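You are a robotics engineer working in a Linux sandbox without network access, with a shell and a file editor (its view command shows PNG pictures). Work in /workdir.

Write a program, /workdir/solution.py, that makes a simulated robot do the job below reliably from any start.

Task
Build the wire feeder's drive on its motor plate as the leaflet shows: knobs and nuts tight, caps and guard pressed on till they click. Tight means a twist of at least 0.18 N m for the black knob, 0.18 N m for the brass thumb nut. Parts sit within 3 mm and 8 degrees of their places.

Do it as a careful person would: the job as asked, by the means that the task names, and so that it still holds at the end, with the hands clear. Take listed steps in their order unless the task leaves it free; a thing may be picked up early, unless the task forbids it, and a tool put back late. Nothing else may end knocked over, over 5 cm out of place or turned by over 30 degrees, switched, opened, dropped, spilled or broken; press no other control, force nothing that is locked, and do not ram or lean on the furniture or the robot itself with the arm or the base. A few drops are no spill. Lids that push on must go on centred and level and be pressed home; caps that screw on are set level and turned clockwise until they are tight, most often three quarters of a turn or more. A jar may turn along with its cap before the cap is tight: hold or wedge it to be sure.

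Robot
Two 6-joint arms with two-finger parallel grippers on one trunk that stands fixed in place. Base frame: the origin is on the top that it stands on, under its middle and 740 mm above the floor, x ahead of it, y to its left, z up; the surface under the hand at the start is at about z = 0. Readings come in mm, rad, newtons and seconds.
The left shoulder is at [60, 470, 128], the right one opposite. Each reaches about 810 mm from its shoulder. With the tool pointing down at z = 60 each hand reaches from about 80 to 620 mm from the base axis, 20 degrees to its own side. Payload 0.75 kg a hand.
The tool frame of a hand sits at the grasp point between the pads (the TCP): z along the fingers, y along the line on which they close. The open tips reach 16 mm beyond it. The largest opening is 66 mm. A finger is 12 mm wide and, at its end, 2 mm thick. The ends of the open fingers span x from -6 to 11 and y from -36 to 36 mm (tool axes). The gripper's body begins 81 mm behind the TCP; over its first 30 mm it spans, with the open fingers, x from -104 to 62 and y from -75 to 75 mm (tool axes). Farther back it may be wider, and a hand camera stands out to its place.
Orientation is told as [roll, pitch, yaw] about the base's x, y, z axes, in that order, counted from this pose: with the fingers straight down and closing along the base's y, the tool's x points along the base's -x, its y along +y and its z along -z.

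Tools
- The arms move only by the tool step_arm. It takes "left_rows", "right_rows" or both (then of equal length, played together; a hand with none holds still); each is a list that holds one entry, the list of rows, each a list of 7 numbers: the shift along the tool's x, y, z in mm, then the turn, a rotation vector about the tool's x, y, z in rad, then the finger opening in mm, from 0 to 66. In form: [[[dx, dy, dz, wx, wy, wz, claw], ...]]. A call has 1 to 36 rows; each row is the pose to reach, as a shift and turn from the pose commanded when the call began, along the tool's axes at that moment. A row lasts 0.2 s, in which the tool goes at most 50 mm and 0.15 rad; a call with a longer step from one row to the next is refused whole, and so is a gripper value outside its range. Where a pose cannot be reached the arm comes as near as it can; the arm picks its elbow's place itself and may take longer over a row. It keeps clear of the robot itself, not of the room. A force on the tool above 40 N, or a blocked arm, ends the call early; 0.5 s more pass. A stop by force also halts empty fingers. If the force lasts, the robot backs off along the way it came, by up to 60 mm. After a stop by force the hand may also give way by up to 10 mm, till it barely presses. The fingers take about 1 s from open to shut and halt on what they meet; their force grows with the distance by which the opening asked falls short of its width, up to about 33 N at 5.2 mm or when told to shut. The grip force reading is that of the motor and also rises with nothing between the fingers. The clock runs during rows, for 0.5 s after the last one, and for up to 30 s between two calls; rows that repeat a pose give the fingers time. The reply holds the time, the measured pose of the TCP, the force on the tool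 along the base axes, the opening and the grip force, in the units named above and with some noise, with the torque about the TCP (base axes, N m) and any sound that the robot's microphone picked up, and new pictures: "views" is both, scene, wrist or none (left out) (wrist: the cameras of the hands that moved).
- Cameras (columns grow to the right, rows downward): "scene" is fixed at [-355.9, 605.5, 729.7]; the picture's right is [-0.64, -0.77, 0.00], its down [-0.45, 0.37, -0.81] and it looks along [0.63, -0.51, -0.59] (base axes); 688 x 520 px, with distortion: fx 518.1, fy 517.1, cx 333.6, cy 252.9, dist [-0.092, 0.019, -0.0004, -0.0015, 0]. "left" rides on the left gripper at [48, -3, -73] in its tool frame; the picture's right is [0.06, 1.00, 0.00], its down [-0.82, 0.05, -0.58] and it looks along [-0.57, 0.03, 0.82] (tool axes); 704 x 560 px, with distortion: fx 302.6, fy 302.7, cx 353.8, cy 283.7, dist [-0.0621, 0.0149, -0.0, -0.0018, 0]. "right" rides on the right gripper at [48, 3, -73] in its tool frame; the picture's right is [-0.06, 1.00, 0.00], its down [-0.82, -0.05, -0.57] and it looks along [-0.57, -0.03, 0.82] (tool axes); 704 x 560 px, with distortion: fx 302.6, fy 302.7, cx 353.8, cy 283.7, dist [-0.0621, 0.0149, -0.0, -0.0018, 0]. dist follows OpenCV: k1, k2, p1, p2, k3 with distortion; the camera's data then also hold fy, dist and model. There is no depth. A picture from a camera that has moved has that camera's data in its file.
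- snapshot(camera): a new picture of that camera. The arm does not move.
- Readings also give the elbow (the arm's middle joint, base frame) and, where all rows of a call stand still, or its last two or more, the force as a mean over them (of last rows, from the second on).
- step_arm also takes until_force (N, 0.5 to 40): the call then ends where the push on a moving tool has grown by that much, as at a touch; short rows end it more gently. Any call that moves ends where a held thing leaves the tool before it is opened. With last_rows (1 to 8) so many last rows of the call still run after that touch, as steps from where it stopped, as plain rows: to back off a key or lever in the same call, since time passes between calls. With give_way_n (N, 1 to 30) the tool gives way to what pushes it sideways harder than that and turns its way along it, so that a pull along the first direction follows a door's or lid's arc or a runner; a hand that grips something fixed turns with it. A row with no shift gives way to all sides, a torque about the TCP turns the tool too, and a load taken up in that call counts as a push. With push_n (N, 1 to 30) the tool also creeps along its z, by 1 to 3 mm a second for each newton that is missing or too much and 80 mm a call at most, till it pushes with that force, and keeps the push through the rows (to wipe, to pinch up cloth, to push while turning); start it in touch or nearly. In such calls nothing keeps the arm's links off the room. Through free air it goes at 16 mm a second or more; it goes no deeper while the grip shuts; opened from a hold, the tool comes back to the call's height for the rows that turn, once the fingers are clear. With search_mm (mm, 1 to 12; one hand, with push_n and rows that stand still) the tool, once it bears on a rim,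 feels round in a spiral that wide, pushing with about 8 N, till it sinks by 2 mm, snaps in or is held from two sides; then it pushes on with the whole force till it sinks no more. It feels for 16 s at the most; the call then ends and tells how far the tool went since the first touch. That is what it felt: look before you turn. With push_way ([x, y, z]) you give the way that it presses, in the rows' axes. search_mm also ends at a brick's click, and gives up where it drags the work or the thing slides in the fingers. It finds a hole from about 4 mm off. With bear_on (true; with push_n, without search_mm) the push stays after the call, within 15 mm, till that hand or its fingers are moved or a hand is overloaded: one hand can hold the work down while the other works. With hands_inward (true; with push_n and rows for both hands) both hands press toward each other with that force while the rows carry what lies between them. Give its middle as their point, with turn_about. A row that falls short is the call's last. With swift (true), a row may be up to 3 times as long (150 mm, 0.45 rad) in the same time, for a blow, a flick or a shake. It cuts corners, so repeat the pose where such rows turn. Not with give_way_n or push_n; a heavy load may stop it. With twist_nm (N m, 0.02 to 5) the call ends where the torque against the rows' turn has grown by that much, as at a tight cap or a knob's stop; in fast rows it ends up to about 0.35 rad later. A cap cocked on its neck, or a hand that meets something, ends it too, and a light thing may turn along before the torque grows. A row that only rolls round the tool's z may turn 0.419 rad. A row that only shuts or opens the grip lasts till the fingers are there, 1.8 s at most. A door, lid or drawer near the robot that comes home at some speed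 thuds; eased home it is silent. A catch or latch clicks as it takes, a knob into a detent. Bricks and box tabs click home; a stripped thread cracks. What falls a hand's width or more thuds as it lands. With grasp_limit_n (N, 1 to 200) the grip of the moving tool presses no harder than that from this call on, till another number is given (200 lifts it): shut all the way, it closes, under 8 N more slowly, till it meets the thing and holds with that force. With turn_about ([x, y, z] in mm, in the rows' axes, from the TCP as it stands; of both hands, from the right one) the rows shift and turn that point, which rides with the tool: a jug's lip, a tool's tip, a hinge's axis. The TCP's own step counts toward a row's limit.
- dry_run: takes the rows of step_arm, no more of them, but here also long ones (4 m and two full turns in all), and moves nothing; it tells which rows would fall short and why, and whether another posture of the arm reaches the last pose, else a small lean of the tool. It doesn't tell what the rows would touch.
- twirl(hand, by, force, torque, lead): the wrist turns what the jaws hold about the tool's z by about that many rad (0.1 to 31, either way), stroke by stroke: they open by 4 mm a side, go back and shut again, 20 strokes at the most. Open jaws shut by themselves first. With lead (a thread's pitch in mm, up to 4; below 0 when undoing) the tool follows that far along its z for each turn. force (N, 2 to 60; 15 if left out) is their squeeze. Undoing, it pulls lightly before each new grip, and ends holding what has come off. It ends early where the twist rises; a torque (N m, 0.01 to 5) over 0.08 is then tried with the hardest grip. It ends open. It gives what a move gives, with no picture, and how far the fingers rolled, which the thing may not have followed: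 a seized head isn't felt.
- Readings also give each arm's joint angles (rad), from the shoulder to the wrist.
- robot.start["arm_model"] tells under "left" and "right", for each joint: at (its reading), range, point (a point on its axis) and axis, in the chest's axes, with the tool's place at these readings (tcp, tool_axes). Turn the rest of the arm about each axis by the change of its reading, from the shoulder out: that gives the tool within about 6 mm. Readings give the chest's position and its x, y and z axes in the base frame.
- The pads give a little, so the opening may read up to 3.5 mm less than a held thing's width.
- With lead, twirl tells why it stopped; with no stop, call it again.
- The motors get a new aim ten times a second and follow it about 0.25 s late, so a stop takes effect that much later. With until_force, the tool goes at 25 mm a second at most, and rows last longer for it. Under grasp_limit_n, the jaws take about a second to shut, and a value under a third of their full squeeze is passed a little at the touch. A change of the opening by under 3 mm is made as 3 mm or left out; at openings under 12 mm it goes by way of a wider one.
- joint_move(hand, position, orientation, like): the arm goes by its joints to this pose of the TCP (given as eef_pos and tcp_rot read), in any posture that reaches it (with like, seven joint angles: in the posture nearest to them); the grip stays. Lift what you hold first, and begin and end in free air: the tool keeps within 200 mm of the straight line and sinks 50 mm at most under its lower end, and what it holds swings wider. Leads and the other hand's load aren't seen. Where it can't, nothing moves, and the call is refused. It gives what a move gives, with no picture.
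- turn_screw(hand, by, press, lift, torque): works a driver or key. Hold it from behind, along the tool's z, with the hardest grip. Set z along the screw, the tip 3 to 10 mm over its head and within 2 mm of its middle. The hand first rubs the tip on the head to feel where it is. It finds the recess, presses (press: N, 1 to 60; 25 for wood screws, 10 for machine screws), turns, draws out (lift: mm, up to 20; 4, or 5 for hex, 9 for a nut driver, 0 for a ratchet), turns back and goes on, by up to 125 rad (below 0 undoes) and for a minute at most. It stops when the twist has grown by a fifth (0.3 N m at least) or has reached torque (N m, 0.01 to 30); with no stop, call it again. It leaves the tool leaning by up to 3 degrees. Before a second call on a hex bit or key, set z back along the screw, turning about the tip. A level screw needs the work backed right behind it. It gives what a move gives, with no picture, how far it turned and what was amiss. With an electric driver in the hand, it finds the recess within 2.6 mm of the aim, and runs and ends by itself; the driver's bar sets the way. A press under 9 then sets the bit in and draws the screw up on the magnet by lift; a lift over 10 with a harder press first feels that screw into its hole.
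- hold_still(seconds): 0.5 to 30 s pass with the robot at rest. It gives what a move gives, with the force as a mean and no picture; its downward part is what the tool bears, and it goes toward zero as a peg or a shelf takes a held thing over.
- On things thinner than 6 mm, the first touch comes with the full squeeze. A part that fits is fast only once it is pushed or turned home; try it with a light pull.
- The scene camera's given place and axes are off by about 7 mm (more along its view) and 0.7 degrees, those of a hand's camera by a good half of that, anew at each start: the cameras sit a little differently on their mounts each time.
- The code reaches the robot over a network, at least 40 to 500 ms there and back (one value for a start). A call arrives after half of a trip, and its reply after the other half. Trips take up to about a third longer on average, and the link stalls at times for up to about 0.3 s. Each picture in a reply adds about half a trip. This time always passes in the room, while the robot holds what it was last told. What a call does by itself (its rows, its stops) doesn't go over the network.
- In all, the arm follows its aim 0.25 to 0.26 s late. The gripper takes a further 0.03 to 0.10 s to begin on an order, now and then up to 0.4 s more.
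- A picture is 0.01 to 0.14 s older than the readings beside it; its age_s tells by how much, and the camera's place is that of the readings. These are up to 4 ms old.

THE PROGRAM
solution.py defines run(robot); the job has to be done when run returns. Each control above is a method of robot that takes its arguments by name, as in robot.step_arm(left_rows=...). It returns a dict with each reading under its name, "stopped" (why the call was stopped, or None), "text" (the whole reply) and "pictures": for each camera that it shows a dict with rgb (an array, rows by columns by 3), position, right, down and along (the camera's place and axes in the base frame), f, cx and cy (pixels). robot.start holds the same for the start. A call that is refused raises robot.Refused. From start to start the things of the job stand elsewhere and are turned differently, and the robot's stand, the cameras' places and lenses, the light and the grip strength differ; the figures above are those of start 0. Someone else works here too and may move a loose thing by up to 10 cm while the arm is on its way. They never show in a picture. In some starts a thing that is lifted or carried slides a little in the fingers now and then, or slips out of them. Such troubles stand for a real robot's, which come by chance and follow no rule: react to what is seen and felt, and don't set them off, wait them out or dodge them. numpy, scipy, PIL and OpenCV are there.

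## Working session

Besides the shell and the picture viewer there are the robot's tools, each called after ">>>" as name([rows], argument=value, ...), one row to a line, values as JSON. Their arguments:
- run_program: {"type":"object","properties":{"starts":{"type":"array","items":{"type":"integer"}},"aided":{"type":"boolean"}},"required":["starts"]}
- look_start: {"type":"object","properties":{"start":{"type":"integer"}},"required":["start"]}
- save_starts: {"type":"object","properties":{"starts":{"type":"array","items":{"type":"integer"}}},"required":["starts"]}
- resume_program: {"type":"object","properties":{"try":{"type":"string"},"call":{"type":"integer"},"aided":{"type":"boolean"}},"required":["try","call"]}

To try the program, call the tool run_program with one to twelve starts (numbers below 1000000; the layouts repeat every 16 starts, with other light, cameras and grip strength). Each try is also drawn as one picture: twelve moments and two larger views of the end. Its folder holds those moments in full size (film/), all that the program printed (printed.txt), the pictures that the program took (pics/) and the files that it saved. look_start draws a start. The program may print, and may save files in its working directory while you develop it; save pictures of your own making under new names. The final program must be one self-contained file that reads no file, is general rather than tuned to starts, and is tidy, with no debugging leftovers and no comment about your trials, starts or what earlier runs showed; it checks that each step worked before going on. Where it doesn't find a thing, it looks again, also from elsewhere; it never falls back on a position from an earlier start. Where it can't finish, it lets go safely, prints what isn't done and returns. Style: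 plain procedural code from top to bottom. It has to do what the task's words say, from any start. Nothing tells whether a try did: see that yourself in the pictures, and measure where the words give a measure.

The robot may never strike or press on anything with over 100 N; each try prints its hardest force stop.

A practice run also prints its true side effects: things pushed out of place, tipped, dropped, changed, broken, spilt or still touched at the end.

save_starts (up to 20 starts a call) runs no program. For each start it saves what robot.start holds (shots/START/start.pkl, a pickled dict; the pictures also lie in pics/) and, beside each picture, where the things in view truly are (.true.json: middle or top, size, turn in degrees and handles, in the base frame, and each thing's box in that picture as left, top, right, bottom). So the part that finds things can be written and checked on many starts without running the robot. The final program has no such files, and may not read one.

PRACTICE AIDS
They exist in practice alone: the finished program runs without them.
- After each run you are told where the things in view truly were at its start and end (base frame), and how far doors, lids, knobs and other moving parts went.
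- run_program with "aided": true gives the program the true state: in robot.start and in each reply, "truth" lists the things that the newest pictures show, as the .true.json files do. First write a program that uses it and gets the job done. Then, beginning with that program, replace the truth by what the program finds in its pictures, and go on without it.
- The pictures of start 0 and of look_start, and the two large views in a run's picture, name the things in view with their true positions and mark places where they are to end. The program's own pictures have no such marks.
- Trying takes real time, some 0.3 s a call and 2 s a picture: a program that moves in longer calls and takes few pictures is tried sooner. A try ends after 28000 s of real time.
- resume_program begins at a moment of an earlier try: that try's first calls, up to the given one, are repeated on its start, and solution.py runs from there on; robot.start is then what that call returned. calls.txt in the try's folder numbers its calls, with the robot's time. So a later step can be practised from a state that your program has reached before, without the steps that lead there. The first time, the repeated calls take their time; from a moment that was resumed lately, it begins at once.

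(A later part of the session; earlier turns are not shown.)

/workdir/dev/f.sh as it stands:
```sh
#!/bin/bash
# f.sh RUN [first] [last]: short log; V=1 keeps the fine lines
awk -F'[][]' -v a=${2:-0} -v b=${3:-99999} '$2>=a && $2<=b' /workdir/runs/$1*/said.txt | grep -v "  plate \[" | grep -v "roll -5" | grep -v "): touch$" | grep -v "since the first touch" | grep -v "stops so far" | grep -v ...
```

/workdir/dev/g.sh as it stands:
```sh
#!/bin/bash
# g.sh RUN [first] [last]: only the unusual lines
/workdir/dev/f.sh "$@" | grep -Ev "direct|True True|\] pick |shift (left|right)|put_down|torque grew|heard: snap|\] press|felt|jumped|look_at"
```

>>> run_program(starts=[82,83,85,86,88,89,91,92,93,94,96,97])

```text
start 82: the program ran to its end; ended at 1921 s after 726 calls; force stops 0; side effects: none; picture: runs/033_start82/film.png
truly, at the start (base frame, mm): brass pinion middle [99.0, 285.0, 10.0], turned -57.0 degrees; blue inlet guide middle [360.0, 262.0, 14.0], turned 98.0 degrees; black middle guide middle [433.0, -440.0, 14.0], turned -135.0 degrees; brass outlet guide middle [403.0, -167.0, 14.0], turned -155.0 degrees; white gear middle [251.0, 71.0, 11.0], turned 134.0 degrees; yellow drive roll middle [260.0, 141.0, 6.0], turned -82.0 degrees; green pressure arm middle [466.0, -92.0, 16.0], turned 38.0 degrees; silver pressure roll middle [406.0, 130.0, 6.0], turned 93.0 degrees; white gear middle [221.0, -490.0, 11.0], turned 77.0 degrees; yellow drive roll middle [130.0, -78.0, 6.0], turned -129.0 degrees; green pressure arm middle [163.0, -329.0, 16.0], turned -133.0 degrees; silver pressure roll middle [401.0, -294.0, 6.0], turned -105.0 degrees; black knob middle [500.0, 150.0, 14.0], turned 179.0 degrees; red cap middle [353.0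, 35.0, 7.0], turned 71.0 degrees; brass thumb nut middle [253.0, 206.0, 9.0], turned 161.0 degrees; black knob middle [151.0, -188.0, 14.0], turned -62.0 degrees
truly, at the end (base frame, mm): brass pinion middle [237.0, -100.0, 60.0], turned -37.0 degrees; blue inlet guide middle [275.0, -29.0, 64.0], turned -90.0 degrees; black middle guide middle [275.0, -100.0, 64.0], turned -90.0 degrees; brass outlet guide middle [275.0, -171.0, 64.0], turned 90.0 degrees; white gear middle [257.0, -68.0, 61.0], turned 125.0 degrees; yellow drive roll middle [257.0, -132.0, 66.0], turned -102.0 degrees; green pressure arm middle [302.0, -47.0, 66.0], turned -109.0 degrees; silver pressure roll middle [295.0, -132.0, 66.0], turned 144.0 degrees; white gear middle [256.0, -132.0, 61.0], turned 163.0 degrees; yellow drive roll middle [257.0, -67.0, 66.0], turned -57.0 degrees; green pressure arm middle [302.0, -152.0, 66.0], turned 109.0 degrees; silver pressure roll middle [294.0, -68.0, 66.0], turned 64.0 degrees; black knob middle [256.0, -132.0, 86.0], turned 142.0 degrees; red cap middle [294.0, -68.0, 80.0], turned 13.0 degrees; brass thumb nut middle [309.0, -26.0, 83.0], turned 133.0 degrees; black knob middle [256.0, -68.0, 86.0], turned -68.0 degrees
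The drive is built.
cpu 225 | [84] search white gear [ 219.81 -490.06   10.  ]; [215] TEXT ['heard: thud']; [215] not inserted; [215] LOST yellow drive roll [174.82 -70.23 119.3 ]; [215] search yellow drive roll [174.82 -70.23  10.  ]; [507] search brass thumb nut [  71.59 -315.95   10.  ]

start 83: the program ran to its end; ended at 1487 s after 600 calls; force stops 0; side effects: none; picture: runs/033_start83/film.png
truly, at the start (base frame, mm): brass pinion middle [410.0, 355.0, 10.0], turned 70.0 degrees; blue inlet guide middle [117.0, 197.0, 14.0], turned 52.0 degrees; black middle guide middle [435.0, -315.0, 14.0], turned 75.0 degrees; brass outlet guide middle [235.0, -358.0, 14.0], turned -37.0 degrees; white gear middle [258.0, 246.0, 11.0], turned 159.0 degrees; yellow drive roll middle [407.0, -9.0, 6.0], turned -130.0 degrees; green pressure arm middle [398.0, -100.0, 16.0], turned -114.0 degrees; silver pressure roll middle [309.0, 67.0, 6.0], turned -155.0 degrees; white gear middle [377.0, -345.0, 11.0], turned -91.0 degrees; yellow drive roll middle [361.0, -443.0, 6.0], turned -33.0 degrees; green pressure arm middle [228.0, -430.0, 16.0], turned -135.0 degrees; silver pressure roll middle [81.0, -149.0, 6.0], turned -151.0 degrees; black knob middle [426.0, 164.0, 14.0], turned -61.0 degrees; red cap middle [108.0, 249.0, 7.0], turned -145.0 degrees; brass thumb nut middle [324.0, 1.0, 9.0], turned -116.0 degrees; black knob middle [225.0, -229.0, 14.0], turned -125.0 degrees
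truly, at the end (base frame, mm): brass pinion middle [188.0, -50.0, 60.0], turned -9.0 degrees; blue inlet guide middle [225.0, 21.0, 64.0], turned -91.0 degrees; black middle guide middle [225.0, -50.0, 64.0], turned 90.0 degrees; brass outlet guide middle [225.0, -121.0, 64.0], turned 90.0 degrees; white gear middle [206.0, -18.0, 61.0], turned 128.0 degrees; yellow drive roll middle [207.0, -19.0, 66.0], turned -101.0 degrees; green pressure arm middle [251.0, 2.0, 66.0], turned -109.0 degrees; silver pressure roll middle [244.0, -18.0, 66.0], turned 144.0 degrees; white gear middle [207.0, -82.0, 61.0], turned -41.0 degrees; yellow drive roll middle [207.0, -82.0, 66.0], turned 46.0 degrees; green pressure arm middle [251.0, -102.0, 66.0], turned 109.0 degrees; silver pressure roll middle [244.0, -82.0, 66.0], turned -81.0 degrees; black knob middle [206.0, -18.0, 86.0], turned -135.0 degrees; red cap middle [244.0, -18.0, 80.0], turned -97.0 degrees; brass thumb nut middle [259.0, 24.0, 83.0], turned -132.0 degrees; black knob middle [206.0, -82.0, 86.0], turned -127.0 degrees
The drive is built.
cpu 156 | [183]   slid? [2.7, 0.2, -3.8, 1.6, 0.4, 0.6] 0.64 SLID

start 85: the program ran to its end; ended at 2210 s after 786 calls; force stops 0; side effects: none; picture: runs/033_start85/film.png
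truly, at the start (base frame, mm): brass pinion middle [297.0, 55.0, 10.0], turned 81.0 degrees; blue inlet guide middle [367.0, 325.0, 14.0], turned 133.0 degrees; black middle guide middle [160.0, -336.0, 14.0], turned -136.0 degrees; brass outlet guide middle [121.0, -22.0, 14.0], turned -98.0 degrees; white gear middle [326.0, 226.0, 11.0], turned 178.0 degrees; yellow drive roll middle [230.0, 236.0, 6.0], turned -54.0 degrees; green pressure arm middle [51.0, 161.0, 16.0], turned -85.0 degrees; silver pressure roll middle [365.0, 159.0, 6.0], turned 142.0 degrees; white gear middle [480.0, -192.0, 11.0], turned 153.0 degrees; yellow drive roll middle [353.0, -487.0, 6.0], turned 107.0 degrees; green pressure arm middle [255.0, -552.0, 16.0], turned -114.0 degrees; silver pressure roll middle [142.0, -253.0, 6.0], turned -83.0 degrees; black knob middle [477.0, 48.0, 14.0], turned 16.0 degrees; red cap middle [357.0, 87.0, 7.0], turned -61.0 degrees; brass thumb nut middle [588.0, 190.0, 9.0], turned 127.0 degrees; black knob middle [386.0, -37.0, 14.0], turned -13.0 degrees
truly, at the end (base frame, mm): brass pinion middle [238.0, -100.0, 60.0], turned 120.0 degrees; blue inlet guide middle [275.0, -29.0, 64.0], turned -90.0 degrees; black middle guide middle [275.0, -100.0, 64.0], turned -90.0 degrees; brass outlet guide middle [275.0, -171.0, 64.0], turned 89.0 degrees; white gear middle [257.0, -132.0, 61.0], turned 98.0 degrees; yellow drive roll middle [257.0, -132.0, 66.0], turned -75.0 degrees; green pressure arm middle [301.0, -48.0, 66.0], turned -109.0 degrees; silver pressure roll middle [294.0, -132.0, 66.0], turned -169.0 degrees; white gear middle [256.0, -68.0, 61.0], turned -178.0 degrees; yellow drive roll middle [256.0, -67.0, 66.0], turned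 -165.0 degrees; green pressure arm middle [301.0, -153.0, 66.0], turned 110.0 degrees; silver pressure roll middle [294.0, -68.0, 66.0], turned 47.0 degrees; black knob middle [256.0, -132.0, 86.0], turned -38.0 degrees; red cap middle [294.0, -68.0, 80.0], turned -138.0 degrees; brass thumb nut middle [309.0, -174.0, 83.0], turned 180.0 degrees; black knob middle [256.0, -68.0, 86.0], turned 0.0 degrees
The drive is built.
cpu 277 | [373] not inserted; [373] LOST green pressure arm [ 47.84 180.03 142.25]; [373] search green pressure arm [ 47.84 180.03  10.  ]; [496] LOST brass thumb nut [556.84 192.89 113.32]; [496] search brass thumb nut [556.84 192.89  10.  ]; [526] search brass thumb nut [181.54  80.12  10.  ]; [547] search brass thumb nut [140.17  36.43  10.  ]; [757]   searched 1.05

start 86: the program ran to its end; ended at 1972 s after 741 calls; force stops 0; side effects: none; picture: runs/033_start86/film.png
truly, at the start (base frame, mm): brass pinion middle [361.0, 199.0, 10.0], turned -115.0 degrees; blue inlet guide middle [477.0, 221.0, 14.0], turned 11.0 degrees; black middle guide middle [143.0, -148.0, 14.0], turned -131.0 degrees; brass outlet guide middle [523.0, -168.0, 14.0], turned -79.0 degrees; white gear middle [483.0, 335.0, 11.0], turned -115.0 degrees; yellow drive roll middle [171.0, -60.0, 6.0], turned 143.0 degrees; green pressure arm middle [454.0, 155.0, 16.0], turned -157.0 degrees; silver pressure roll middle [386.0, 363.0, 6.0], turned -31.0 degrees; white gear middle [218.0, -361.0, 11.0], turned 132.0 degrees; yellow drive roll middle [459.0, -171.0, 6.0], turned -113.0 degrees; green pressure arm middle [544.0, -253.0, 16.0], turned -83.0 degrees; silver pressure roll middle [351.0, -134.0, 6.0], turned 77.0 degrees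; black knob middle [317.0, 356.0, 14.0], turned 141.0 degrees; red cap middle [317.0, 423.0, 7.0], turned -93.0 degrees; brass thumb nut middle [99.0, 349.0, 9.0], turned 97.0 degrees; black knob middle [66.0, -222.0, 14.0], turned -143.0 degrees
truly, at the end (base frame, mm): brass pinion middle [237.0, 100.0, 60.0], turned 155.0 degrees; blue inlet guide middle [275.0, 171.0, 64.0], turned -90.0 degrees; black middle guide middle [275.0, 100.0, 64.0], turned -90.0 degrees; brass outlet guide middle [275.0, 29.0, 64.0], turned 90.0 degrees; white gear middle [256.0, 132.0, 61.0], turned -156.0 degrees; yellow drive roll middle [257.0, 131.0, 66.0], turned 132.0 degrees; green pressure arm middle [302.0, 152.0, 66.0], turned -110.0 degrees; silver pressure roll middle [294.0, 132.0, 66.0], turned -172.0 degrees; white gear middle [256.0, 68.0, 61.0], turned -150.0 degrees; yellow drive roll middle [256.0, 68.0, 66.0], turned -93.0 degrees; green pressure arm middle [301.0, 48.0, 66.0], turned 110.0 degrees; silver pressure roll middle [294.0, 68.0, 66.0], turned -13.0 degrees; black knob middle [256.0, 132.0, 86.0], turned 72.0 degrees; red cap middle [294.0, 132.0, 80.0], turned -110.0 degrees; brass thumb nut middle [309.0, 174.0, 83.0], turned 14.0 degrees; black knob middle [256.0, 68.0, 86.0], turned -133.0 degrees
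The drive is built.
cpu 210 | [240] search yellow drive roll [ 457.56 -166.89   10.  ]

start 88: the program ran to its end; ended at 2159 s after 795 calls; force stops 0; side effects: none; picture: runs/033_start88/film.png
truly, at the start (base frame, mm): brass pinion middle [415.0, 358.0, 10.0], turned 76.0 degrees; blue inlet guide middle [492.0, 313.0, 14.0], turned -129.0 degrees; black middle guide middle [458.0, -39.0, 14.0], turned 46.0 degrees; brass outlet guide middle [574.0, -186.0, 14.0], turned 161.0 degrees; white gear middle [397.0, 250.0, 11.0], turned 123.0 degrees; yellow drive roll middle [250.0, 252.0, 6.0], turned 74.0 degrees; green pressure arm middle [348.0, 334.0, 16.0], turned -33.0 degrees; silver pressure roll middle [99.0, 352.0, 6.0], turned -27.0 degrees; white gear middle [131.0, -301.0, 11.0], turned 75.0 degrees; yellow drive roll middle [147.0, 3.0, 6.0], turned -31.0 degrees; green pressure arm middle [296.0, -128.0, 16.0], turned -93.0 degrees; silver pressure roll middle [368.0, 13.0, 6.0], turned 46.0 degrees; black knob middle [272.0, 375.0, 14.0], turned -172.0 degrees; red cap middle [441.0, 177.0, 7.0], turned 48.0 degrees; brass thumb nut middle [326.0, 224.0, 9.0], turned 125.0 degrees; black knob middle [218.0, -209.0, 14.0], turned -179.0 degrees
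truly, at the end (base frame, mm): brass pinion middle [237.0, 100.0, 60.0], turned 37.0 degrees; blue inlet guide middle [275.0, 171.0, 64.0], turned -90.0 degrees; black middle guide middle [275.0, 100.0, 64.0], turned 91.0 degrees; brass outlet guide middle [275.0, 29.0, 64.0], turned 90.0 degrees; white gear middle [256.0, 132.0, 61.0], turned 93.0 degrees; yellow drive roll middle [257.0, 132.0, 66.0], turned 44.0 degrees; green pressure arm middle [302.0, 152.0, 66.0], turned -109.0 degrees; silver pressure roll middle [294.0, 68.0, 66.0], turned -173.0 degrees; white gear middle [256.0, 68.0, 61.0], turned 125.0 degrees; yellow drive roll middle [256.0, 67.0, 66.0], turned -41.0 degrees; green pressure arm middle [302.0, 48.0, 66.0], turned 110.0 degrees; silver pressure roll middle [295.0, 131.0, 66.0], turned 56.0 degrees; black knob middle [256.0, 132.0, 86.0], turned 164.0 degrees; red cap middle [295.0, 131.0, 80.0], turned 34.0 degrees; brass thumb nut middle [309.0, 174.0, 83.0], turned 104.0 degrees; black knob middle [256.0, 68.0, 86.0], turned -174.0 degrees
The drive is built.
cpu 280 | [121] not inserted; [121] LOST brass pinion [412.27 351.9  146.9 ]; [121] search brass pinion [412.27 351.9   10.  ]; [135] search brass pinion [424. 520.  10.]; [154]   searched 2.01; [158]   slid? [-0.2, -0.2, 3.4, 0.4, 2.0, 0.0] 0.51 SLID; [224] LOST brass outlet guide [ 558.36 -168.21  102.87]; [224] search brass outlet guide [ 558.36 -168.21   10.  ]; [239] LOST brass outlet guide [ 567.34 -188.89   87.26]; [239] search brass outlet guide [ 567.34 -188.89   10.  ]; [261] search brass outlet guide [ 81.13 -80.37  10.  ]; [390] LOST black knob [141.25   0.24  48.1 ]; [390] search black knob [141.25   0.24  10.  ]; [408]   slid? [1.1, -0.2, -1.6, -2.7, 9.4, -21.6] 0.59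 SLID; [408] not inserted; [410]   slid? [-1.1, 0.1, 0.7, 0.6, -11.0, 1.7] 0.84 SLID; [415] search black knob [140.16  79.34  10.  ]

start 89: the program ran to its end; ended at 2549 s after 955 calls; force stops 0; side effects: none; picture: runs/033_start89/film.png
truly, at the start (base frame, mm): brass pinion middle [206.0, 281.0, 10.0], turned 69.0 degrees; blue inlet guide middle [40.0, 75.0, 14.0], turned 177.0 degrees; black middle guide middle [331.0, -520.0, 14.0], turned 6.0 degrees; brass outlet guide middle [203.0, -309.0, 14.0], turned 119.0 degrees; white gear middle [389.0, 346.0, 11.0], turned 99.0 degrees; yellow drive roll middle [365.0, 9.0, 6.0], turned 56.0 degrees; green pressure arm middle [347.0, 90.0, 16.0], turned -61.0 degrees; silver pressure roll middle [436.0, -49.0, 6.0], turned 31.0 degrees; white gear middle [135.0, -144.0, 11.0], turned 72.0 degrees; yellow drive roll middle [214.0, -453.0, 6.0], turned -154.0 degrees; green pressure arm middle [465.0, -137.0, 16.0], turned 35.0 degrees; silver pressure roll middle [319.0, -379.0, 6.0], turned -63.0 degrees; black knob middle [510.0, 194.0, 14.0], turned -180.0 degrees; red cap middle [198.0, 125.0, 7.0], turned 112.0 degrees; brass thumb nut middle [237.0, 210.0, 9.0], turned -115.0 degrees; black knob middle [405.0, -206.0, 14.0], turned -12.0 degrees
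truly, at the end (base frame, mm): blue inlet guide middle [275.0, -29.0, 64.0], turned -90.0 degrees; black middle guide middle [275.0, -100.0, 64.0], turned 90.0 degrees; brass outlet guide middle [275.0, -171.0, 64.0], turned 90.0 degrees; white gear middle [256.0, -132.0, 61.0], turned 18.0 degrees; yellow drive roll middle [257.0, -69.0, 66.0], turned -39.0 degrees; green pressure arm middle [301.0, -48.0, 66.0], turned -110.0 degrees; silver pressure roll middle [294.0, -68.0, 66.0], turned -179.0 degrees; white gear middle [256.0, -68.0, 61.0], turned 62.0 degrees; yellow drive roll middle [256.0, -131.0, 66.0], turned -81.0 degrees; green pressure arm middle [302.0, -152.0, 66.0], turned 109.0 degrees; silver pressure roll middle [295.0, -131.0, 66.0], turned 77.0 degrees; black knob middle [256.0, -132.0, 86.0], turned 117.0 degrees; red cap middle [295.0, -131.0, 80.0], turned 62.0 degrees; brass thumb nut middle [309.0, -26.0, 83.0], turned 78.0 degrees; black knob middle [256.0, -68.0, 86.0], turned 18.0 degrees; red cap middle [294.0, -68.0, 80.0], turned -150.0 degrees
The drive is built.
cpu 313 | [248] not inserted; [248] LOST yellow drive roll [368.04   8.79 128.57]; [248] search yellow drive roll [368.04   8.79  10.  ]; [308] not inserted; [308] LOST yellow drive roll [ 215.01 -450.66  128.28]; [308] search yellow drive roll [ 215.01 -450.66   10.  ]; [431] not inserted; [433]   slid? [0.2, 0.2, 0.1, -0.1, -0.5, -13.7] 0.82 SLID; [438] search black knob [ 141.22 -122.38   10.  ]; [584] LOST brass thumb nut [308.64 -27.12 107.78]; [591] mounted? brass thumb nut False False; [591] search brass thumb nut [309.64 -27.28  60.  ]; [631] search brass thumb nut [188. 380.  10.]; [657] search brass thumb nut [ 84.01 -60.58  10.  ]

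start 91: the program ran to its end; ended at 1779 s after 651 calls; force stops 0; side effects: none; picture: runs/033_start91/film.png
truly, at the start (base frame, mm): brass pinion middle [277.0, 297.0, 10.0], turned -17.0 degrees; blue inlet guide middle [306.0, 524.0, 14.0], turned 127.0 degrees; brass outlet guide middle [441.0, -262.0, 14.0], turned 81.0 degrees; white gear middle [213.0, 440.0, 11.0], turned 53.0 degrees; yellow drive roll middle [445.0, 117.0, 6.0], turned 144.0 degrees; green pressure arm middle [492.0, 391.0, 16.0], turned -11.0 degrees; silver pressure roll middle [436.0, 181.0, 6.0], turned -75.0 degrees; white gear middle [385.0, 7.0, 11.0], turned -166.0 degrees; yellow drive roll middle [361.0, -234.0, 6.0], turned -63.0 degrees; green pressure arm middle [259.0, -107.0, 16.0], turned 113.0 degrees; silver pressure roll middle [192.0, -71.0, 6.0], turned 3.0 degrees; black knob middle [360.0, 310.0, 14.0], turned -180.0 degrees; red cap middle [353.0, 461.0, 7.0], turned 2.0 degrees; brass thumb nut middle [136.0, 218.0, 9.0], turned 31.0 degrees; black knob middle [98.0, -150.0, 14.0], turned -103.0 degrees; red cap middle [486.0, 253.0, 7.0], turned 62.0 degrees
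truly, at the end (base frame, mm): blue inlet guide middle [275.0, 171.0, 64.0], turned -90.0 degrees; black middle guide middle [275.0, 100.0, 64.0], turned 91.0 degrees; brass outlet guide middle [275.0, 29.0, 64.0], turned 90.0 degrees; white gear middle [257.0, 132.0, 61.0], turned 11.0 degrees; yellow drive roll middle [257.0, 132.0, 66.0], turned 73.0 degrees; green pressure arm middle [302.0, 152.0, 66.0], turned -109.0 degrees; silver pressure roll middle [295.0, 131.0, 66.0], turned 165.0 degrees; white gear middle [256.0, 68.0, 61.0], turned -177.0 degrees; yellow drive roll middle [257.0, 68.0, 66.0], turned -35.0 degrees; green pressure arm middle [302.0, 48.0, 66.0], turned 109.0 degrees; silver pressure roll middle [295.0, 68.0, 66.0], turned -119.0 degrees; black knob middle [256.0, 132.0, 86.0], turned 129.0 degrees; red cap middle [295.0, 131.0, 80.0], turned -19.0 degrees; brass thumb nut middle [309.0, 174.0, 83.0], turned -7.0 degrees; black knob middle [256.0, 68.0, 86.0], turned -92.0 degrees; red cap middle [295.0, 69.0, 80.0], turned 73.0 degrees
The drive is built.
cpu 167 | [315]   searched -1.52

start 92: the program ran to its end; ended at 1708 s after 595 calls; force stops 0; side effects: none; picture: runs/033_start92/film.png
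truly, at the start (base frame, mm): brass pinion middle [373.0, 122.0, 10.0], turned -159.0 degrees; blue inlet guide middle [441.0, 109.0, 14.0], turned 63.0 degrees; black middle guide middle [133.0, -214.0, 14.0], turned -117.0 degrees; brass outlet guide middle [270.0, -451.0, 14.0], turned 78.0 degrees; white gear middle [175.0, 357.0, 11.0], turned -75.0 degrees; yellow drive roll middle [304.0, 108.0, 6.0], turned 146.0 degrees; green pressure arm middle [368.0, 230.0, 16.0], turned 98.0 degrees; silver pressure roll middle [61.0, 114.0, 6.0], turned 107.0 degrees; white gear middle [336.0, -214.0, 11.0], turned 73.0 degrees; yellow drive roll middle [311.0, -334.0, 6.0], turned 24.0 degrees; green pressure arm middle [411.0, -24.0, 16.0], turned 123.0 degrees; silver pressure roll middle [219.0, -355.0, 6.0], turned 114.0 degrees; black knob middle [196.0, 234.0, 14.0], turned -178.0 degrees; red cap middle [436.0, 388.0, 7.0], turned 128.0 degrees; brass thumb nut middle [369.0, 41.0, 9.0], turned -79.0 degrees; black knob middle [199.0, -278.0, 14.0], turned -86.0 degrees
truly, at the end (base frame, mm): brass pinion middle [187.0, -50.0, 60.0], turned 153.0 degrees; blue inlet guide middle [225.0, 21.0, 64.0], turned -90.0 degrees; black middle guide middle [225.0, -50.0, 64.0], turned -90.0 degrees; brass outlet guide middle [225.0, -121.0, 64.0], turned 90.0 degrees; white gear middle [206.0, -18.0, 61.0], turned -105.0 degrees; yellow drive roll middle [207.0, -18.0, 66.0], turned 116.0 degrees; green pressure arm middle [251.0, 2.0, 66.0], turned -110.0 degrees; silver pressure roll middle [244.0, -19.0, 66.0], turned 37.0 degrees; white gear middle [206.0, -82.0, 61.0], turned 103.0 degrees; yellow drive roll middle [206.0, -82.0, 66.0], turned 83.0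 degrees; green pressure arm middle [251.0, -102.0, 66.0], turned 109.0 degrees; silver pressure roll middle [244.0, -81.0, 66.0], turned -126.0 degrees; black knob middle [206.0, -18.0, 86.0], turned 149.0 degrees; red cap middle [244.0, -18.0, 80.0], turned 118.0 degrees; brass thumb nut middle [259.0, 24.0, 83.0], turned -133.0 degrees; black knob middle [206.0, -82.0, 86.0], turned -97.0 degrees
The drive is built.
cpu 167 | [213] search black knob [196.08 235.01  10.  ]

start 93: the program ran to its end; ended at 1589 s after 640 calls; force stops 0; side effects: none; picture: runs/033_start93/film.png
truly, at the start (base frame, mm): brass pinion middle [241.0, 102.0, 10.0], turned -159.0 degrees; blue inlet guide middle [316.0, 359.0, 14.0], turned 19.0 degrees; black middle guide middle [290.0, -151.0, 14.0], turned -173.0 degrees; brass outlet guide middle [238.0, -516.0, 14.0], turned -162.0 degrees; white gear middle [79.0, 107.0, 11.0], turned 49.0 degrees; yellow drive roll middle [354.0, 136.0, 6.0], turned 68.0 degrees; green pressure arm middle [145.0, 326.0, 16.0], turned 27.0 degrees; silver pressure roll middle [195.0, 192.0, 6.0], turned 84.0 degrees; white gear middle [367.0, -4.0, 11.0], turned -125.0 degrees; yellow drive roll middle [78.0, -339.0, 6.0], turned -146.0 degrees; green pressure arm middle [451.0, -431.0, 16.0], turned 111.0 degrees; silver pressure roll middle [176.0, -304.0, 6.0], turned 101.0 degrees; black knob middle [291.0, 185.0, 14.0], turned -108.0 degrees; red cap middle [0.0, 255.0, 7.0], turned -17.0 degrees; brass thumb nut middle [254.0, 329.0, 9.0], turned -61.0 degrees; black knob middle [205.0, -436.0, 14.0], turned -158.0 degrees
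truly, at the end (base frame, mm): blue inlet guide middle [175.0, 21.0, 64.0], turned -90.0 degrees; black middle guide middle [175.0, -50.0, 64.0], turned -90.0 degrees; brass outlet guide middle [175.0, -121.0, 64.0], turned 91.0 degrees; white gear middle [156.0, -18.0, 61.0], turned 59.0 degrees; yellow drive roll middle [156.0, -17.0, 66.0], turned 29.0 degrees; green pressure arm middle [201.0, 2.0, 66.0], turned -110.0 degrees; silver pressure roll middle [194.0, -18.0, 66.0], turned -15.0 degrees; white gear middle [156.0, -82.0, 61.0], turned -105.0 degrees; yellow drive roll middle [157.0, -82.0, 66.0], turned 153.0 degrees; green pressure arm middle [201.0, -102.0, 66.0], turned 109.0 degrees; silver pressure roll middle [194.0, -81.0, 66.0], turned -149.0 degrees; black knob middle [156.0, -18.0, 86.0], turned -135.0 degrees; red cap middle [194.0, -18.0, 80.0], turned 64.0 degrees; brass thumb nut middle [209.0, 24.0, 83.0], turned -108.0 degrees; black knob middle [156.0, -82.0, 86.0], turned -112.0 degrees; red cap middle [194.0, -81.0, 80.0], turned 45.0 degrees
The drive is built.
cpu 167 |

start 94: the program ran to its end; ended at 9954 s after 3808 calls; force stops 0; side effects: none; picture: runs/033_start94/film.png
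truly, at the start (base frame, mm): brass pinion middle [383.0, 219.0, 10.0], turned -63.0 degrees; blue inlet guide middle [461.0, 470.0, 14.0], turned 16.0 degrees; black middle guide middle [485.0, 88.0, 14.0], turned -81.0 degrees; brass outlet guide middle [231.0, -79.0, 14.0], turned -139.0 degrees; white gear middle [443.0, 206.0, 11.0], turned 6.0 degrees; yellow drive roll middle [349.0, 286.0, 6.0], turned 57.0 degrees; green pressure arm middle [238.0, 418.0, 16.0], turned 160.0 degrees; silver pressure roll middle [339.0, 377.0, 6.0], turned 4.0 degrees; white gear middle [96.0, -70.0, 11.0], turned 145.0 degrees; yellow drive roll middle [319.0, -114.0, 6.0], turned 16.0 degrees; green pressure arm middle [486.0, -164.0, 16.0], turned 12.0 degrees; silver pressure roll middle [329.0, -347.0, 6.0], turned -145.0 degrees; black knob middle [134.0, 269.0, 14.0], turned 31.0 degrees; red cap middle [360.0, 490.0, 7.0], turned -27.0 degrees; brass thumb nut middle [255.0, 317.0, 9.0], turned -149.0 degrees; black knob middle [118.0, -205.0, 14.0], turned -71.0 degrees
truly, at the end (base frame, mm): brass pinion middle [237.0, 100.0, 60.0], turned 159.0 degrees; blue inlet guide middle [275.0, 171.0, 64.0], turned -90.0 degrees; black middle guide middle [275.0, 100.0, 64.0], turned -90.0 degrees; brass outlet guide middle [275.0, 29.0, 64.0], turned 90.0 degrees; white gear middle [257.0, 132.0, 61.0], turned -15.0 degrees; yellow drive roll middle [257.0, 132.0, 66.0], turned 6.0 degrees; green pressure arm middle [302.0, 152.0, 66.0], turned -109.0 degrees; silver pressure roll middle [339.0, 377.0, 6.0], turned 4.0 degrees; white gear middle [257.0, 68.0, 61.0], turned 164.0 degrees; yellow drive roll middle [257.0, 68.0, 66.0], turned 35.0 degrees; green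 pressure arm middle [301.0, 48.0, 66.0], turned 108.0 degrees; silver pressure roll middle [329.0, -347.0, 6.0], turned -145.0 degrees; black knob middle [256.0, 132.0, 86.0], turned 52.0 degrees; red cap middle [360.0, 490.0, 7.0], turned -27.0 degrees; brass thumb nut middle [309.0, 174.0, 83.0], turned -177.0 degrees; black knob middle [256.0, 68.0, 86.0], turned -85.0 degrees
Not done: brass thumb nut, silver pressure roll, silver pressure roll, red cap, red cap, orange gear guard
cpu 918 | [103] not inserted; [103] LOST brass pinion [385.09 213.65 146.27]; [103] search brass pinion [385.09 213.65  10.  ]; [126] search brass pinion [121.07 140.17  10.  ]; [144]   slid? [-1.5, -0.7, -5.2, 0.0, -22.8, -0.1] 0.58 SLID; [149] search brass pinion [379.98 218.94  10.  ]; [486]   searched -3.58; [493] LOST brass thumb nut [311.04  21.44 102.69]; [500] mounted? brass thumb nut False False; [500] search brass thumb nut [312.4  23.8  60. ]; [529] search brass thumb nut [460.24 359.6   10.  ]; [821] mounted? brass thumb nut False True; [821] search brass thumb nut [310.93  19.55  60.  ]; [1124] mounted? brass thumb nut False True; [1124] search brass thumb nut [310.1   20.42  60.  ]; [1407] mounted? brass thumb nut False True; [1407] search brass thumb nut [310.05  21.07  60.  ]; [1685] mounted? brass thumb nut False True; [1685] search brass thumb nut [310.65  21.47  60.  ]; [1864] L

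start 96: the program ran to its end; ended at 1936 s after 768 calls; force stops 0; side effects: none; picture: runs/033_start96/film.png
truly, at the start (base frame, mm): brass pinion middle [460.0, 466.0, 10.0], turned 3.0 degrees; blue inlet guide middle [431.0, 142.0, 14.0], turned 4.0 degrees; black middle guide middle [147.0, -109.0, 14.0], turned 175.0 degrees; brass outlet guide middle [181.0, -347.0, 14.0], turned -5.0 degrees; white gear middle [270.0, 351.0, 11.0], turned -32.0 degrees; yellow drive roll middle [378.0, 271.0, 6.0], turned 135.0 degrees; green pressure arm middle [483.0, 351.0, 16.0], turned -175.0 degrees; silver pressure roll middle [163.0, 234.0, 6.0], turned 1.0 degrees; white gear middle [189.0, -190.0, 11.0], turned -33.0 degrees; yellow drive roll middle [204.0, -97.0, 6.0], turned 17.0 degrees; green pressure arm middle [488.0, -270.0, 16.0], turned 56.0 degrees; silver pressure roll middle [278.0, -214.0, 6.0], turned -61.0 degrees; black knob middle [453.0, -28.0, 14.0], turned 66.0 degrees; red cap middle [450.0, 83.0, 7.0], turned 43.0 degrees; brass thumb nut middle [408.0, 445.0, 9.0], turned 134.0 degrees; black knob middle [368.0, -112.0, 14.0], turned 6.0 degrees
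truly, at the end (base frame, mm): brass pinion middle [237.0, 100.0, 60.0], turned -97.0 degrees; blue inlet guide middle [275.0, 171.0, 64.0], turned -90.0 degrees; black middle guide middle [275.0, 100.0, 64.0], turned -89.0 degrees; brass outlet guide middle [275.0, 29.0, 64.0], turned 90.0 degrees; white gear middle [257.0, 132.0, 61.0], turned -63.0 degrees; yellow drive roll middle [257.0, 132.0, 66.0], turned 74.0 degrees; green pressure arm middle [302.0, 152.0, 66.0], turned -110.0 degrees; silver pressure roll middle [295.0, 131.0, 66.0], turned -100.0 degrees; white gear middle [257.0, 68.0, 61.0], turned -17.0 degrees; yellow drive roll middle [257.0, 68.0, 66.0], turned 5.0 degrees; green pressure arm middle [302.0, 48.0, 66.0], turned 109.0 degrees; silver pressure roll middle [294.0, 69.0, 66.0], turned -151.0 degrees; black knob middle [256.0, 132.0, 86.0], turned 126.0 degrees; red cap middle [294.0, 132.0, 80.0], turned 49.0 degrees; brass thumb nut middle [309.0, 174.0, 83.0], turned 66.0 degrees; black knob middle [256.0, 68.0, 86.0], turned 62.0 degrees
The drive is built.
cpu 219 | [537] not inserted; [545] search brass thumb nut [122.92  -1.03  10.  ]

start 97: the program ran to its end; ended at 1865 s after 653 calls; force stops 0; side effects: none; picture: runs/033_start97/film.png
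truly, at the start (base frame, mm): brass pinion middle [395.0, 297.0, 10.0], turned -176.0 degrees; blue inlet guide middle [354.0, 233.0, 14.0], turned 104.0 degrees; black middle guide middle [412.0, -36.0, 14.0], turned -141.0 degrees; brass outlet guide middle [256.0, -411.0, 14.0], turned 27.0 degrees; white gear middle [379.0, 441.0, 11.0], turned 53.0 degrees; yellow drive roll middle [195.0, 325.0, 6.0], turned -139.0 degrees; green pressure arm middle [310.0, -100.0, 16.0], turned -132.0 degrees; silver pressure roll middle [445.0, 331.0, 6.0], turned 84.0 degrees; white gear middle [382.0, -323.0, 11.0], turned 63.0 degrees; yellow drive roll middle [198.0, -97.0, 6.0], turned -149.0 degrees; green pressure arm middle [364.0, 116.0, 16.0], turned -105.0 degrees; silver pressure roll middle [-19.0, -249.0, 6.0], turned -6.0 degrees; black knob middle [111.0, 231.0, 14.0], turned 25.0 degrees; red cap middle [385.0, 21.0, 7.0], turned -172.0 degrees; brass thumb nut middle [200.0, 390.0, 9.0], turned 8.0 degrees; black knob middle [301.0, -249.0, 14.0], turned -159.0 degrees
truly, at the end (base frame, mm): blue inlet guide middle [225.0, 121.0, 64.0], turned -90.0 degrees; black middle guide middle [225.0, 50.0, 64.0], turned -90.0 degrees; brass outlet guide middle [225.0, -21.0, 64.0], turned 90.0 degrees; white gear middle [207.0, 82.0, 61.0], turned -6.0 degrees; yellow drive roll middle [207.0, 83.0, 66.0], turned -179.0 degrees; green pressure arm middle [252.0, -2.0, 66.0], turned 109.0 degrees; silver pressure roll middle [244.0, 81.0, 66.0], turned -51.0 degrees; white gear middle [207.0, 18.0, 61.0], turned 103.0 degrees; yellow drive roll middle [207.0, 18.0, 66.0], turned -129.0 degrees; green pressure arm middle [251.0, 102.0, 66.0], turned -109.0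 degrees; silver pressure roll middle [245.0, 19.0, 66.0], turned 43.0 degrees; black knob middle [206.0, 82.0, 86.0], turned 26.0 degrees; red cap middle [244.0, 82.0, 80.0], turned -164.0 degrees; brass thumb nut middle [259.0, 124.0, 83.0], turned -31.0 degrees; black knob middle [206.0, 18.0, 86.0], turned -134.0 degrees; red cap middle [245.0, 19.0, 80.0], turned -125.0 degrees
The drive is built.
cpu 176 | [89]   slid? [4.6, 0.1, -3.0, 0.3, -0.5, 0.0] 0.49 SLID; [477] search silver pressure roll [439.91 333.99  10.  ]
```

```bash
cd /workdir && V=1 W=170 dev/f.sh 033_start94 470 640 | cut -c1-170 | head -150
```

```text
[471] examine brass thumb nut [-1.0, 0.1, 0.9, -0.1, -0.1, -0.0, 0.7] [-1.3, 0.2, 1.7, -0.1, -0.1, -0.0, 0.7] [0.4, -1.4, 1.5, -5.2, -4.9, -0.0, 0.5]
[471] mounted? brass thumb nut True True
[471] direct right 0.6 0.4
[474] pick brass thumb nut right [314.8 -32.3 10.2] [[316.1, -30.2, 9.6], 0.9]
[477] at grip [1.3 -0.6 0.2 ] 0.7
[478] width 25.9 25.4
[481] held [-0.1, -0.1, -0.1, -0.0, -0.1, -0.0] 0.6 0.7
[481] offset [0.5 -1.4 22.7 0.4 -0.4 0.1]
[483] lined [0.3 0.4 19.1]
[484] down [0.6 1.7 12.3] [2.4, 5.2, 4.3]
[486] STOP right hand: it sank and bears again, or is held from two sides
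[486] searched -3.5
[487] relax [316.7 32.7 105.8] [0.9, 0.9, 1.0] [-0.0, 0.0, 0.0] [0. 0. 0.]
[487] felt [4.3 8.9 6.3] [1.2, 1.7, 1.2]
[488] roll 2.7 2.7 [317.6 33.4 98.4] 24.7 M0.00 [0.6, 0.3, 0.1]
[489] relax [317.6 33.4 98.2] [0.1, -0.2, -0.3] [-0.0, -0.0, 0.0] [0. 0. 0.]
[493] roll 5.6 5.5 [311.0 21.4 102.6] 0.0 M-0.00 [-0.6, -2.6, -0.8]
[493] LOST brass thumb nut [311.0 21.4 102.6]
[496] examine brass thumb nut [-2.4, 2.1, 0.1, -0.0, -0.4, -0.0, 0.2] [1.2, 1.1, 1.6, -0.3, 0.2, 0.0, 0.1] [3.7, 3.9, 5.8, -13.6, 8.2, -0.0, 0.2]
[498] examine brass thumb nut [-2.0, -0.7, -0.5, 0.1, 0.2, -0.0, 0.1] [0.1, 0.7, 17.6, 0.3, 0.1, 0.0, 0.1] [-0.9, 1.7, 1.2, 7.2, -12.5, -0.0, 0.2]
[500] examine brass thumb nut [-0.5, -1.9, -0.7, -0.2, 0.3, -0.0, 0.2] [0.1, 1.0, 17.8, 0.1, 0.2, 0.0, 0.2] [-3.3, 3.3, 9.1, -0.3, -7.0, -0.0, 0.2]
[500] mounted? brass thumb nut False False
[500] search brass thumb nut [312.4 23.8 60. ]
[513] stray brass thumb nut [334.4 74.0 61.8] [178, 0.6, 1.1, 0, 0.5, 1.0, 87, 0.4, 1.0]
[513] rescue brass thumb nut -1.4 'left', [0. , 0. , 12.5], 25.4, 0.0
[517] above [0.3 0.4 1.7] True
[520] at grip [0.3 -0.3 -1.6] 0.6
[521] width 26.5 25.4
[524] held [-0.4, -0.2, -0.1, -0.2, -1.6, -0.0] 0.5 0.6
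[524] put_down left [466.6 360.6 21.0 -2.0 -1.4 0.9] 2.3 0.7
[526] down [0.2 -0.4 6.9] [2.9, -0.8, 3.6]
[527] relax [462.1 359.6 23.8] [0.0, 0.1, -0.3] [-0.0, -0.0, 0.0] [0. 0. 0.]
[529] search brass thumb nut [460.2 359.6 10. ]
[536] stray brass thumb nut [442.5 352.9 5.1 ] [1, 0.6, 1.5, 177, 0.6, 1.5, 179, 0.6, 1.4]
[536] direct left 0.9 0.4
[538] pick brass thumb nut left [442.5 352.9 5.1 ] [[442.6, 352.6, 5.3], 0.8]
[541] at grip [0.5 0.2 -0.5] 0.5
[542] width 26.2 25.4
[545] held [-0.0, -0.1, 0.1, -0.0, -0.1, -0.0] 0.4 0.5
[545] offset [-0.5 0.5 21.7 -0.2 -0.5 0.3]
[549] lined [0.1 -0.3 20.7]
[550] down [-0.0 0.4 -1.1] [-0.2, -1.2, 4.9]
[551] roll 2.8 2.8 [309.5 21.1 93.4] 24.7 M0.00 [-1.7, 2.1, 6.3]
[552] relax [309.5 21.1 93.4] [-1.4, 1.5, 6.9] [0.1, 0.1, 0.0] [0.5 -0.3 -8.4]
[554] relax [309.7 21.1 93.4] [-0.7, 0.6, 1.8] [0.1, 0.0, 0.0] [0. 0. 0.]
[558] roll 5.5 5.5 [310.0 21.0 97.7] 25.1 M0.00 [0.0, 0.4, 2.8]
[559] roll -1.7 -1.7 [310.0 20.9 97.3] 37.1 M0.00 [-0.2, -1.1, 0.6]
[563] roll 0.1 0.1 [309.7 20.0 98.0] 24.3 M0.00 [0.8, -0.6, 7.8]
[564] roll 0.1 0.1 [309.7 20.1 98.1] 24.3 M0.00 [-0.9, 3.4, 3.8]
[565] roll 0.1 0.1 [309.5 20.2 98.0] 24.3 M0.00 [0.8, 0.8, 9.1]
[566] roll 0.1 0.1 [309.3 20.4 98. ] 24.3 M0.00 [-0.6, 0.4, 9.3]
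[567] roll 0.1 0.1 [309.4 20.4 98.1 ] 24.3 M0.00 [-2.0, 3.1, 4.7]
[568] roll 0.1 0.1 [309.3 20.5 98.1] 24.3 M0.00 [-1.4, 2.6, 6.1]
[569] roll 0.1 0.1 [309.1 20.5 98. ] 24.3 M0.00 [-2.3, 4.2, 7.3]
[570] roll 0.1 0.1 [309.3 20.7 98.0] 24.3 M0.00 [-2.2, 3.8, 6.0]
[571] roll 0.1 0.1 [309.3 20.8 98.0] 24.3 M0.00 [-1.4, 2.4, 5.4]
[572] roll 0.1 0.1 [309.2 20.9 97.9] 24.3 M0.00 [-0.8, 3.1, 6.6]
[573] roll 0.1 0.1 [309.3 21.2 98.1] 24.3 M0.00 [-2.2, 2.4, 6.0]
[574] roll 0.1 0.1 [309.4 21.3 98.1] 24.3 M0.00 [-2.1, 4.7, 6.5]
[578] roll 5.5 5.5 [310. 21.2 95.3] 24.8 M0.00 [1.1, 0.5, 2.3]
[579] roll -1.7 -1.7 [309.1 22.1 95.1 ] 37.7 M-0.00 [0.6, -0.8, 0.0]
[583] roll 0.1 0.1 [309.3 19.2 96.1] 25.0 M0.00 [-0.2, 0.3, 6.0]
[584] roll 0.1 0.1 [309.0 19.8 96.2 ] 25.0 M0.00 [0.8, -0.6, 8.2]
[585] roll 0.1 0.1 [309. 19.9 96.3] 25.0 M0.00 [-0.8, 4.1, 6.3]
[586] roll 0.1 0.1 [308.8 20.1 96.3] 25.0 M0.00 [-1.2, 3.5, 5.0]
[587] roll 0.1 0.1 [308.5 20.1 96.3 ] 25.0 M0.00 [-1.7, 2.7, 6.4]
[588] roll 0.1 0.1 [308.4 20.3 96.3 ] 25.0 M0.00 [-0.3, 1.6, 7.7]
[589] roll 0.1 0.1 [308.4 20.5 96.2] 25.0 M0.00 [-1.2, 3.3, 5.3]
[590] roll 0.1 0.1 [308.5 20.7 96.1] 25.0 M0.00 [-3.6, 6.2, 3.5]
[591] roll 0.1 0.1 [308.5 21.0 96.0] 25.0 M0.00 [-2.2, 2.9, 10.0]
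[592] roll 0.1 0.1 [308.5 21.2 96.0] 25.0 M0.00 [-2.3, 3.0, 7.9]
[593] roll 0.1 0.1 [308.4 21.3 96.0] 25.0 M0.00 [-0.5, 2.9, 8.0]
[594] roll 0.1 0.1 [308.6 21.5 96.0] 25.0 M0.00 [-1.5, 3.7, 6.8]
[598] roll 5.5 5.5 [309.4 21.3 95.1 ] 24.7 M0.00 [-0.6, 1.3, 0.0]
[599] roll -1.7 -1.7 [309.3 20.7 94.9] 37.7 M0.00 [1.4, -0.3, 0.6]
[603] roll 0.1 0.1 [309.3 19.7 97.3] 24.7 M0.00 [-1.3, 2.4, 1.7]
[604] roll 0.1 0.1 [308.9 19.6 97.3] 24.7 M0.00 [-1.3, 1.2, 5.0]
[605] roll 0.1 0.1 [308.6 19.7 97.3] 24.6 M0.00 [-3.3, 3.6, 3.2]
[606] roll 0.1 0.1 [308.5 19.8 97.3] 24.6 M0.00 [-1.5, 2.9, 6.5]
[607] roll 0.1 0.1 [308.3 20.0 97.2] 24.6 M0.10 [-0.9, 2.3, 8.1]
[608] roll 0.1 0.1 [308.0 20.4 97.2] 24.6 M0.00 [-1.6, 3.9, 6.9]
[609] roll 0.1 0.1 [308.0 20.7 97.2] 24.6 M0.00 [-3.5, 5.5, 4.6]
[610] roll 0.1 0.1 [308.1 20.9 97.2] 24.6 M0.00 [-2.2, 4.3, 7.8]
[611] roll 0.1 0.1 [308.3 21.3 97.3] 24.6 M0.00 [-3.2, 4.9, 7.1]
[612] roll 0.1 0.1 [308.7 21.5 97.3] 24.4 M0.00 [-1.5, 4.1, 5.8]
[613] roll 0.1 0.1 [308.8 21.3 97.2] 24.4 M0.00 [-0.9, 3.5, 7.7]
[614] roll 0.1 0.1 [308.9 21.4 97.2] 24.4 M0.00 [-1.8, 5.4, 5.0]
[618] roll 5.5 5.5 [310.1 21.7 95.9] 25.2 M0.00 [0.4, 1.6, 0.7]
[619] roll -1.7 -1.7 [309.6 21.4 95.8] 37.2 M0.00 [-1.4, 3.0, -0.2]
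[623] roll 0.1 0.1 [309.1 19.5 96.5] 24.4 M0.00 [0.8, -0.7, 6.5]
[624] roll 0.1 0.1 [308.7 19.5 96.5] 24.4 M0.00 [-2.0, 1.1, 6.2]
[625] roll 0.1 0.1 [308.9 19.8 96.5] 24.4 M0.00 [-1.5, 2.0, 6.0]
[626] roll 0.1 0.1 [308.8 20.0 96.5] 24.4 M0.00 [-0.8, 3.2, 4.6]
[627] roll 0.1 0.1 [308.8 19.9 96.6] 24.4 M0.00 [-1.5, 2.4, 4.6]
[628] roll 0.1 0.1 [308.8 20.2 96.6] 24.4 M0.00 [-2.2, 3.9, 3.8]
[629] roll 0.1 0.1 [308.7 20.4 96.6] 24.4 M0.00 [-1.1, 4.6, 5.6]
[630] roll 0.1 0.1 [308.6 20.8 96.5] 24.4 M0.00 [-2.0, 4.8, 4.8]
[631] roll 0.1 0.1 [308.7 21.0 96.4] 24.4 M0.00 [-3.0, 4.4, 5.3]
[632] roll 0.1 0.1 [308.7 21.2 96.4] 24.4 M0.00 [-1.9, 3.3, 5.4]
[633] roll 0.1 0.1 [308.9 21.5 96.6] 24.4 M0.00 [-2.0, 3.9, 5.7]
[634] roll 0.1 0.1 [309.0 21.6 96.6] 24.4 M0.00 [-1.2, 3.7, 4.3]
[638] roll 5.5 5.5 [309.8 21.4 95.7] 25.0 M0.00 [0.0, 1.6, 0.7]
[639] roll -1.7 -1.7 [309.5 21.2 95.5] 37.1 M-0.00 [-0.4, 0.2, -0.2]
```

```bash
cd /workdir && dev/g.sh 033_start94 640 | grep -v relax | head -70; grep -n "TRUTH" runs/033_start94/said.txt | head -3
```

```text
[821] mounted? brass thumb nut False True
[821] search brass thumb nut [310.9 19.5 60. ]
[829] stray brass thumb nut [310.5 21.5 80.1] [4, 0.5, 1.2, 177, 0.6, 1.1, 81, 0.4, 1.0]
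[833] above [0.0 -0.9 -1.5] True
[1124] mounted? brass thumb nut False True
[1124] search brass thumb nut [310.1 20.4 60. ]
[1132] stray brass thumb nut [310.1 21.1 78.4] [0, 0.6, 1.2, 175, 0.6, 1.2, 94, 0.4, 1.0]
[1136] above [-0.1 -0.3 -0.0] True
[1407] mounted? brass thumb nut False True
[1407] search brass thumb nut [310.0 21.0 60. ]
[1414] stray brass thumb nut [309.3 21.4 79.2] [2, 0.5, 1.0, 2, 0.5, 1.0, 179, 0.6, 1.0]
[1417] above [0.5 -0.7 -0.6] True
[1685] mounted? brass thumb nut False True
[1685] search brass thumb nut [310.6 21.4 60. ]
[1694] stray brass thumb nut [310.2 22. 78.2] [1, 0.6, 1.1, 170, 0.5, 1.0, 9, 0.4, 0.9]
[1698] above [-0.1 0.2 0.4] True
[1864] STOP left hand: the held thing left the tool
[1864] LOST brass thumb nut [310.0 21.3 102.3 ]
[1867] mounted? brass thumb nut False True
[1867] search brass thumb nut [309.9 21.8 60. ]
[1875] stray brass thumb nut [309.3 21.5 78.5 ] [1, 0.6, 1.2, 170, 0.5, 1.0, 11, 0.5, 1.0]
[1882] search brass thumb nut [308. 24. 72.]
[1890] stray brass thumb nut [309.3 21.0 78.2] [1, 0.6, 1.0, 36, 0.5, 0.8, 59, 0.5, 0.7]
[1890] search brass thumb nut [312. -20. 10.]
[1904] stray brass thumb nut [308.8 22.0 78.3] [1, 0.6, 1.0, 177, 0.6, 0.9, 29, 0.5, 0.8]
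[1911] search brass thumb nut [312. 32. 84.]
[1917] stray brass thumb nut [308.9 21.4 79.0] [3, 0.6, 1.0, 25, 0.4, 0.8, 89, 0.4, 0.7]
[1917] search brass thumb nut [304. -4. 72.]
[1924] stray brass thumb nut [309.8 21.1 78.1] [1, 0.7, 1.0, 1, 0.7, 1.0, 177, 0.6, 0.9]
[1942] search brass thumb nut [308. 24. 72.]
[1949] stray brass thumb nut [309.2 22.0 83.8] [176, 0.6, 1.0, 175, 0.6, 1.0, 1, 0.5, 1.0]
[1949] search brass thumb nut [332. -352. 10.]
[1957] stray brass thumb nut [329.3 -350.4 8.9] [4, 0.5, 0.5, 33, 0.5, 0.4, 85, 0.4, 0.4]
[1979] search brass thumb nut [300. 16. 84.]
[1986] stray brass thumb nut [308.8 21.9 79.0] [2, 0.5, 1.0, 178, 0.6, 1.0, 67, 0.5, 0.8]
[1986] search brass thumb nut [344. 368. 10.]
[1993] stray brass thumb nut [346.4 370.6 5.4] [72, 0.5, 0.3, 3, 0.5, 0.2, 61, 0.5, 0.2]
[1993] search brass thumb nut [336. 56. 10.]
[2007] stray brass thumb nut [309.2 21.5 79.5] [2, 0.7, 1.0, 103, 0.5, 0.8, 58, 0.5, 0.8]
[2011] above [0.0 0.0 0.4] True
[2292] mounted? brass thumb nut False True
[2292] search brass thumb nut [309.6 21.2 60. ]
[2299] stray brass thumb nut [309.7 21.5 79.1] [2, 0.6, 1.1, 3, 0.5, 1.1, 176, 0.6, 1.0]
[2306] search brass thumb nut [312. 24. 72.]
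[2313] stray brass thumb nut [310.3 20.9 78.1] [1, 0.6, 0.9, 177, 0.6, 0.9, 177, 0.6, 0.9]
[2313] search brass thumb nut [312. -20. 10.]
[2326] stray brass thumb nut [310.7 20.9 78.4] [2, 0.6, 1.0, 3, 0.6, 1.0, 170, 0.5, 0.8]
[2333] search brass thumb nut [316. 12. 84.]
[2339] stray brass thumb nut [309.7 21.6 85.6] [178, 0.6, 1.1, 2, 0.5, 1.0, 6, 0.5, 1.0]
[2339] search brass thumb nut [336. -88. 10.]
[2366] search brass thumb nut [308. 24. 72.]
[2374] stray brass thumb nut [310.6 21.4 78.5 ] [2, 0.5, 0.9, 111, 0.5, 0.8, 63, 0.4, 0.7]
[2374] search brass thumb nut [328. -352. 10.]
[2381] stray brass thumb nut [327.8 -351.3 6.9 ] [18, 0.6, 0.5, 3, 0.5, 0.5, 90, 0.4, 0.3]
[2403] search brass thumb nut [304. 16. 84.]
[2410] stray brass thumb nut [309.6 21.5 84.5] [179, 0.6, 1.0, 179, 0.6, 1.0, 1, 0.5, 1.0]
[2410] search brass thumb nut [344. 368. 10.]
[2417] stray brass thumb nut [346.1 369.3 7.2] [62, 0.5, 0.2, 1, 0.5, 0.1, 78, 0.5, 0.1]
[2417] search brass thumb nut [336. 56. 10.]
[2431] stray brass thumb nut [309.7 21.2 81.0] [5, 0.5, 1.2, 13, 0.5, 1.1, 26, 0.5, 1.0]
[2435] above [0.4 -0.3 -2.4] True
[2692] mounted? brass thumb nut False True
[2692] search brass thumb nut [308.9 21.9 60. ]
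[2699] stray brass thumb nut [310.4 20.6 78.5] [2, 0.6, 1.0, 64, 0.5, 0.8, 92, 0.5, 0.8]
[2706] search brass thumb nut [308. 20. 72.]
[2713] stray brass thumb nut [309.6 21.6 84.5 ] [177, 0.6, 0.9, 177, 0.6, 0.9, 1, 0.5, 0.9]
[2713] search brass thumb nut [336. 60. 10.]
[2726] stray brass thumb nut [309.4 20.8 85.0] [178, 0.7, 1.2, 5, 0.6, 1.2, 4, 0.5, 1.2]
[2734] search brass thumb nut [316. 4. 84.]
[2741] stray brass thumb nut [309.8 20.2 78.5] [6, 0.6, 1.0, 2, 0.6, 1.0, 158, 0.5, 0.8]
```

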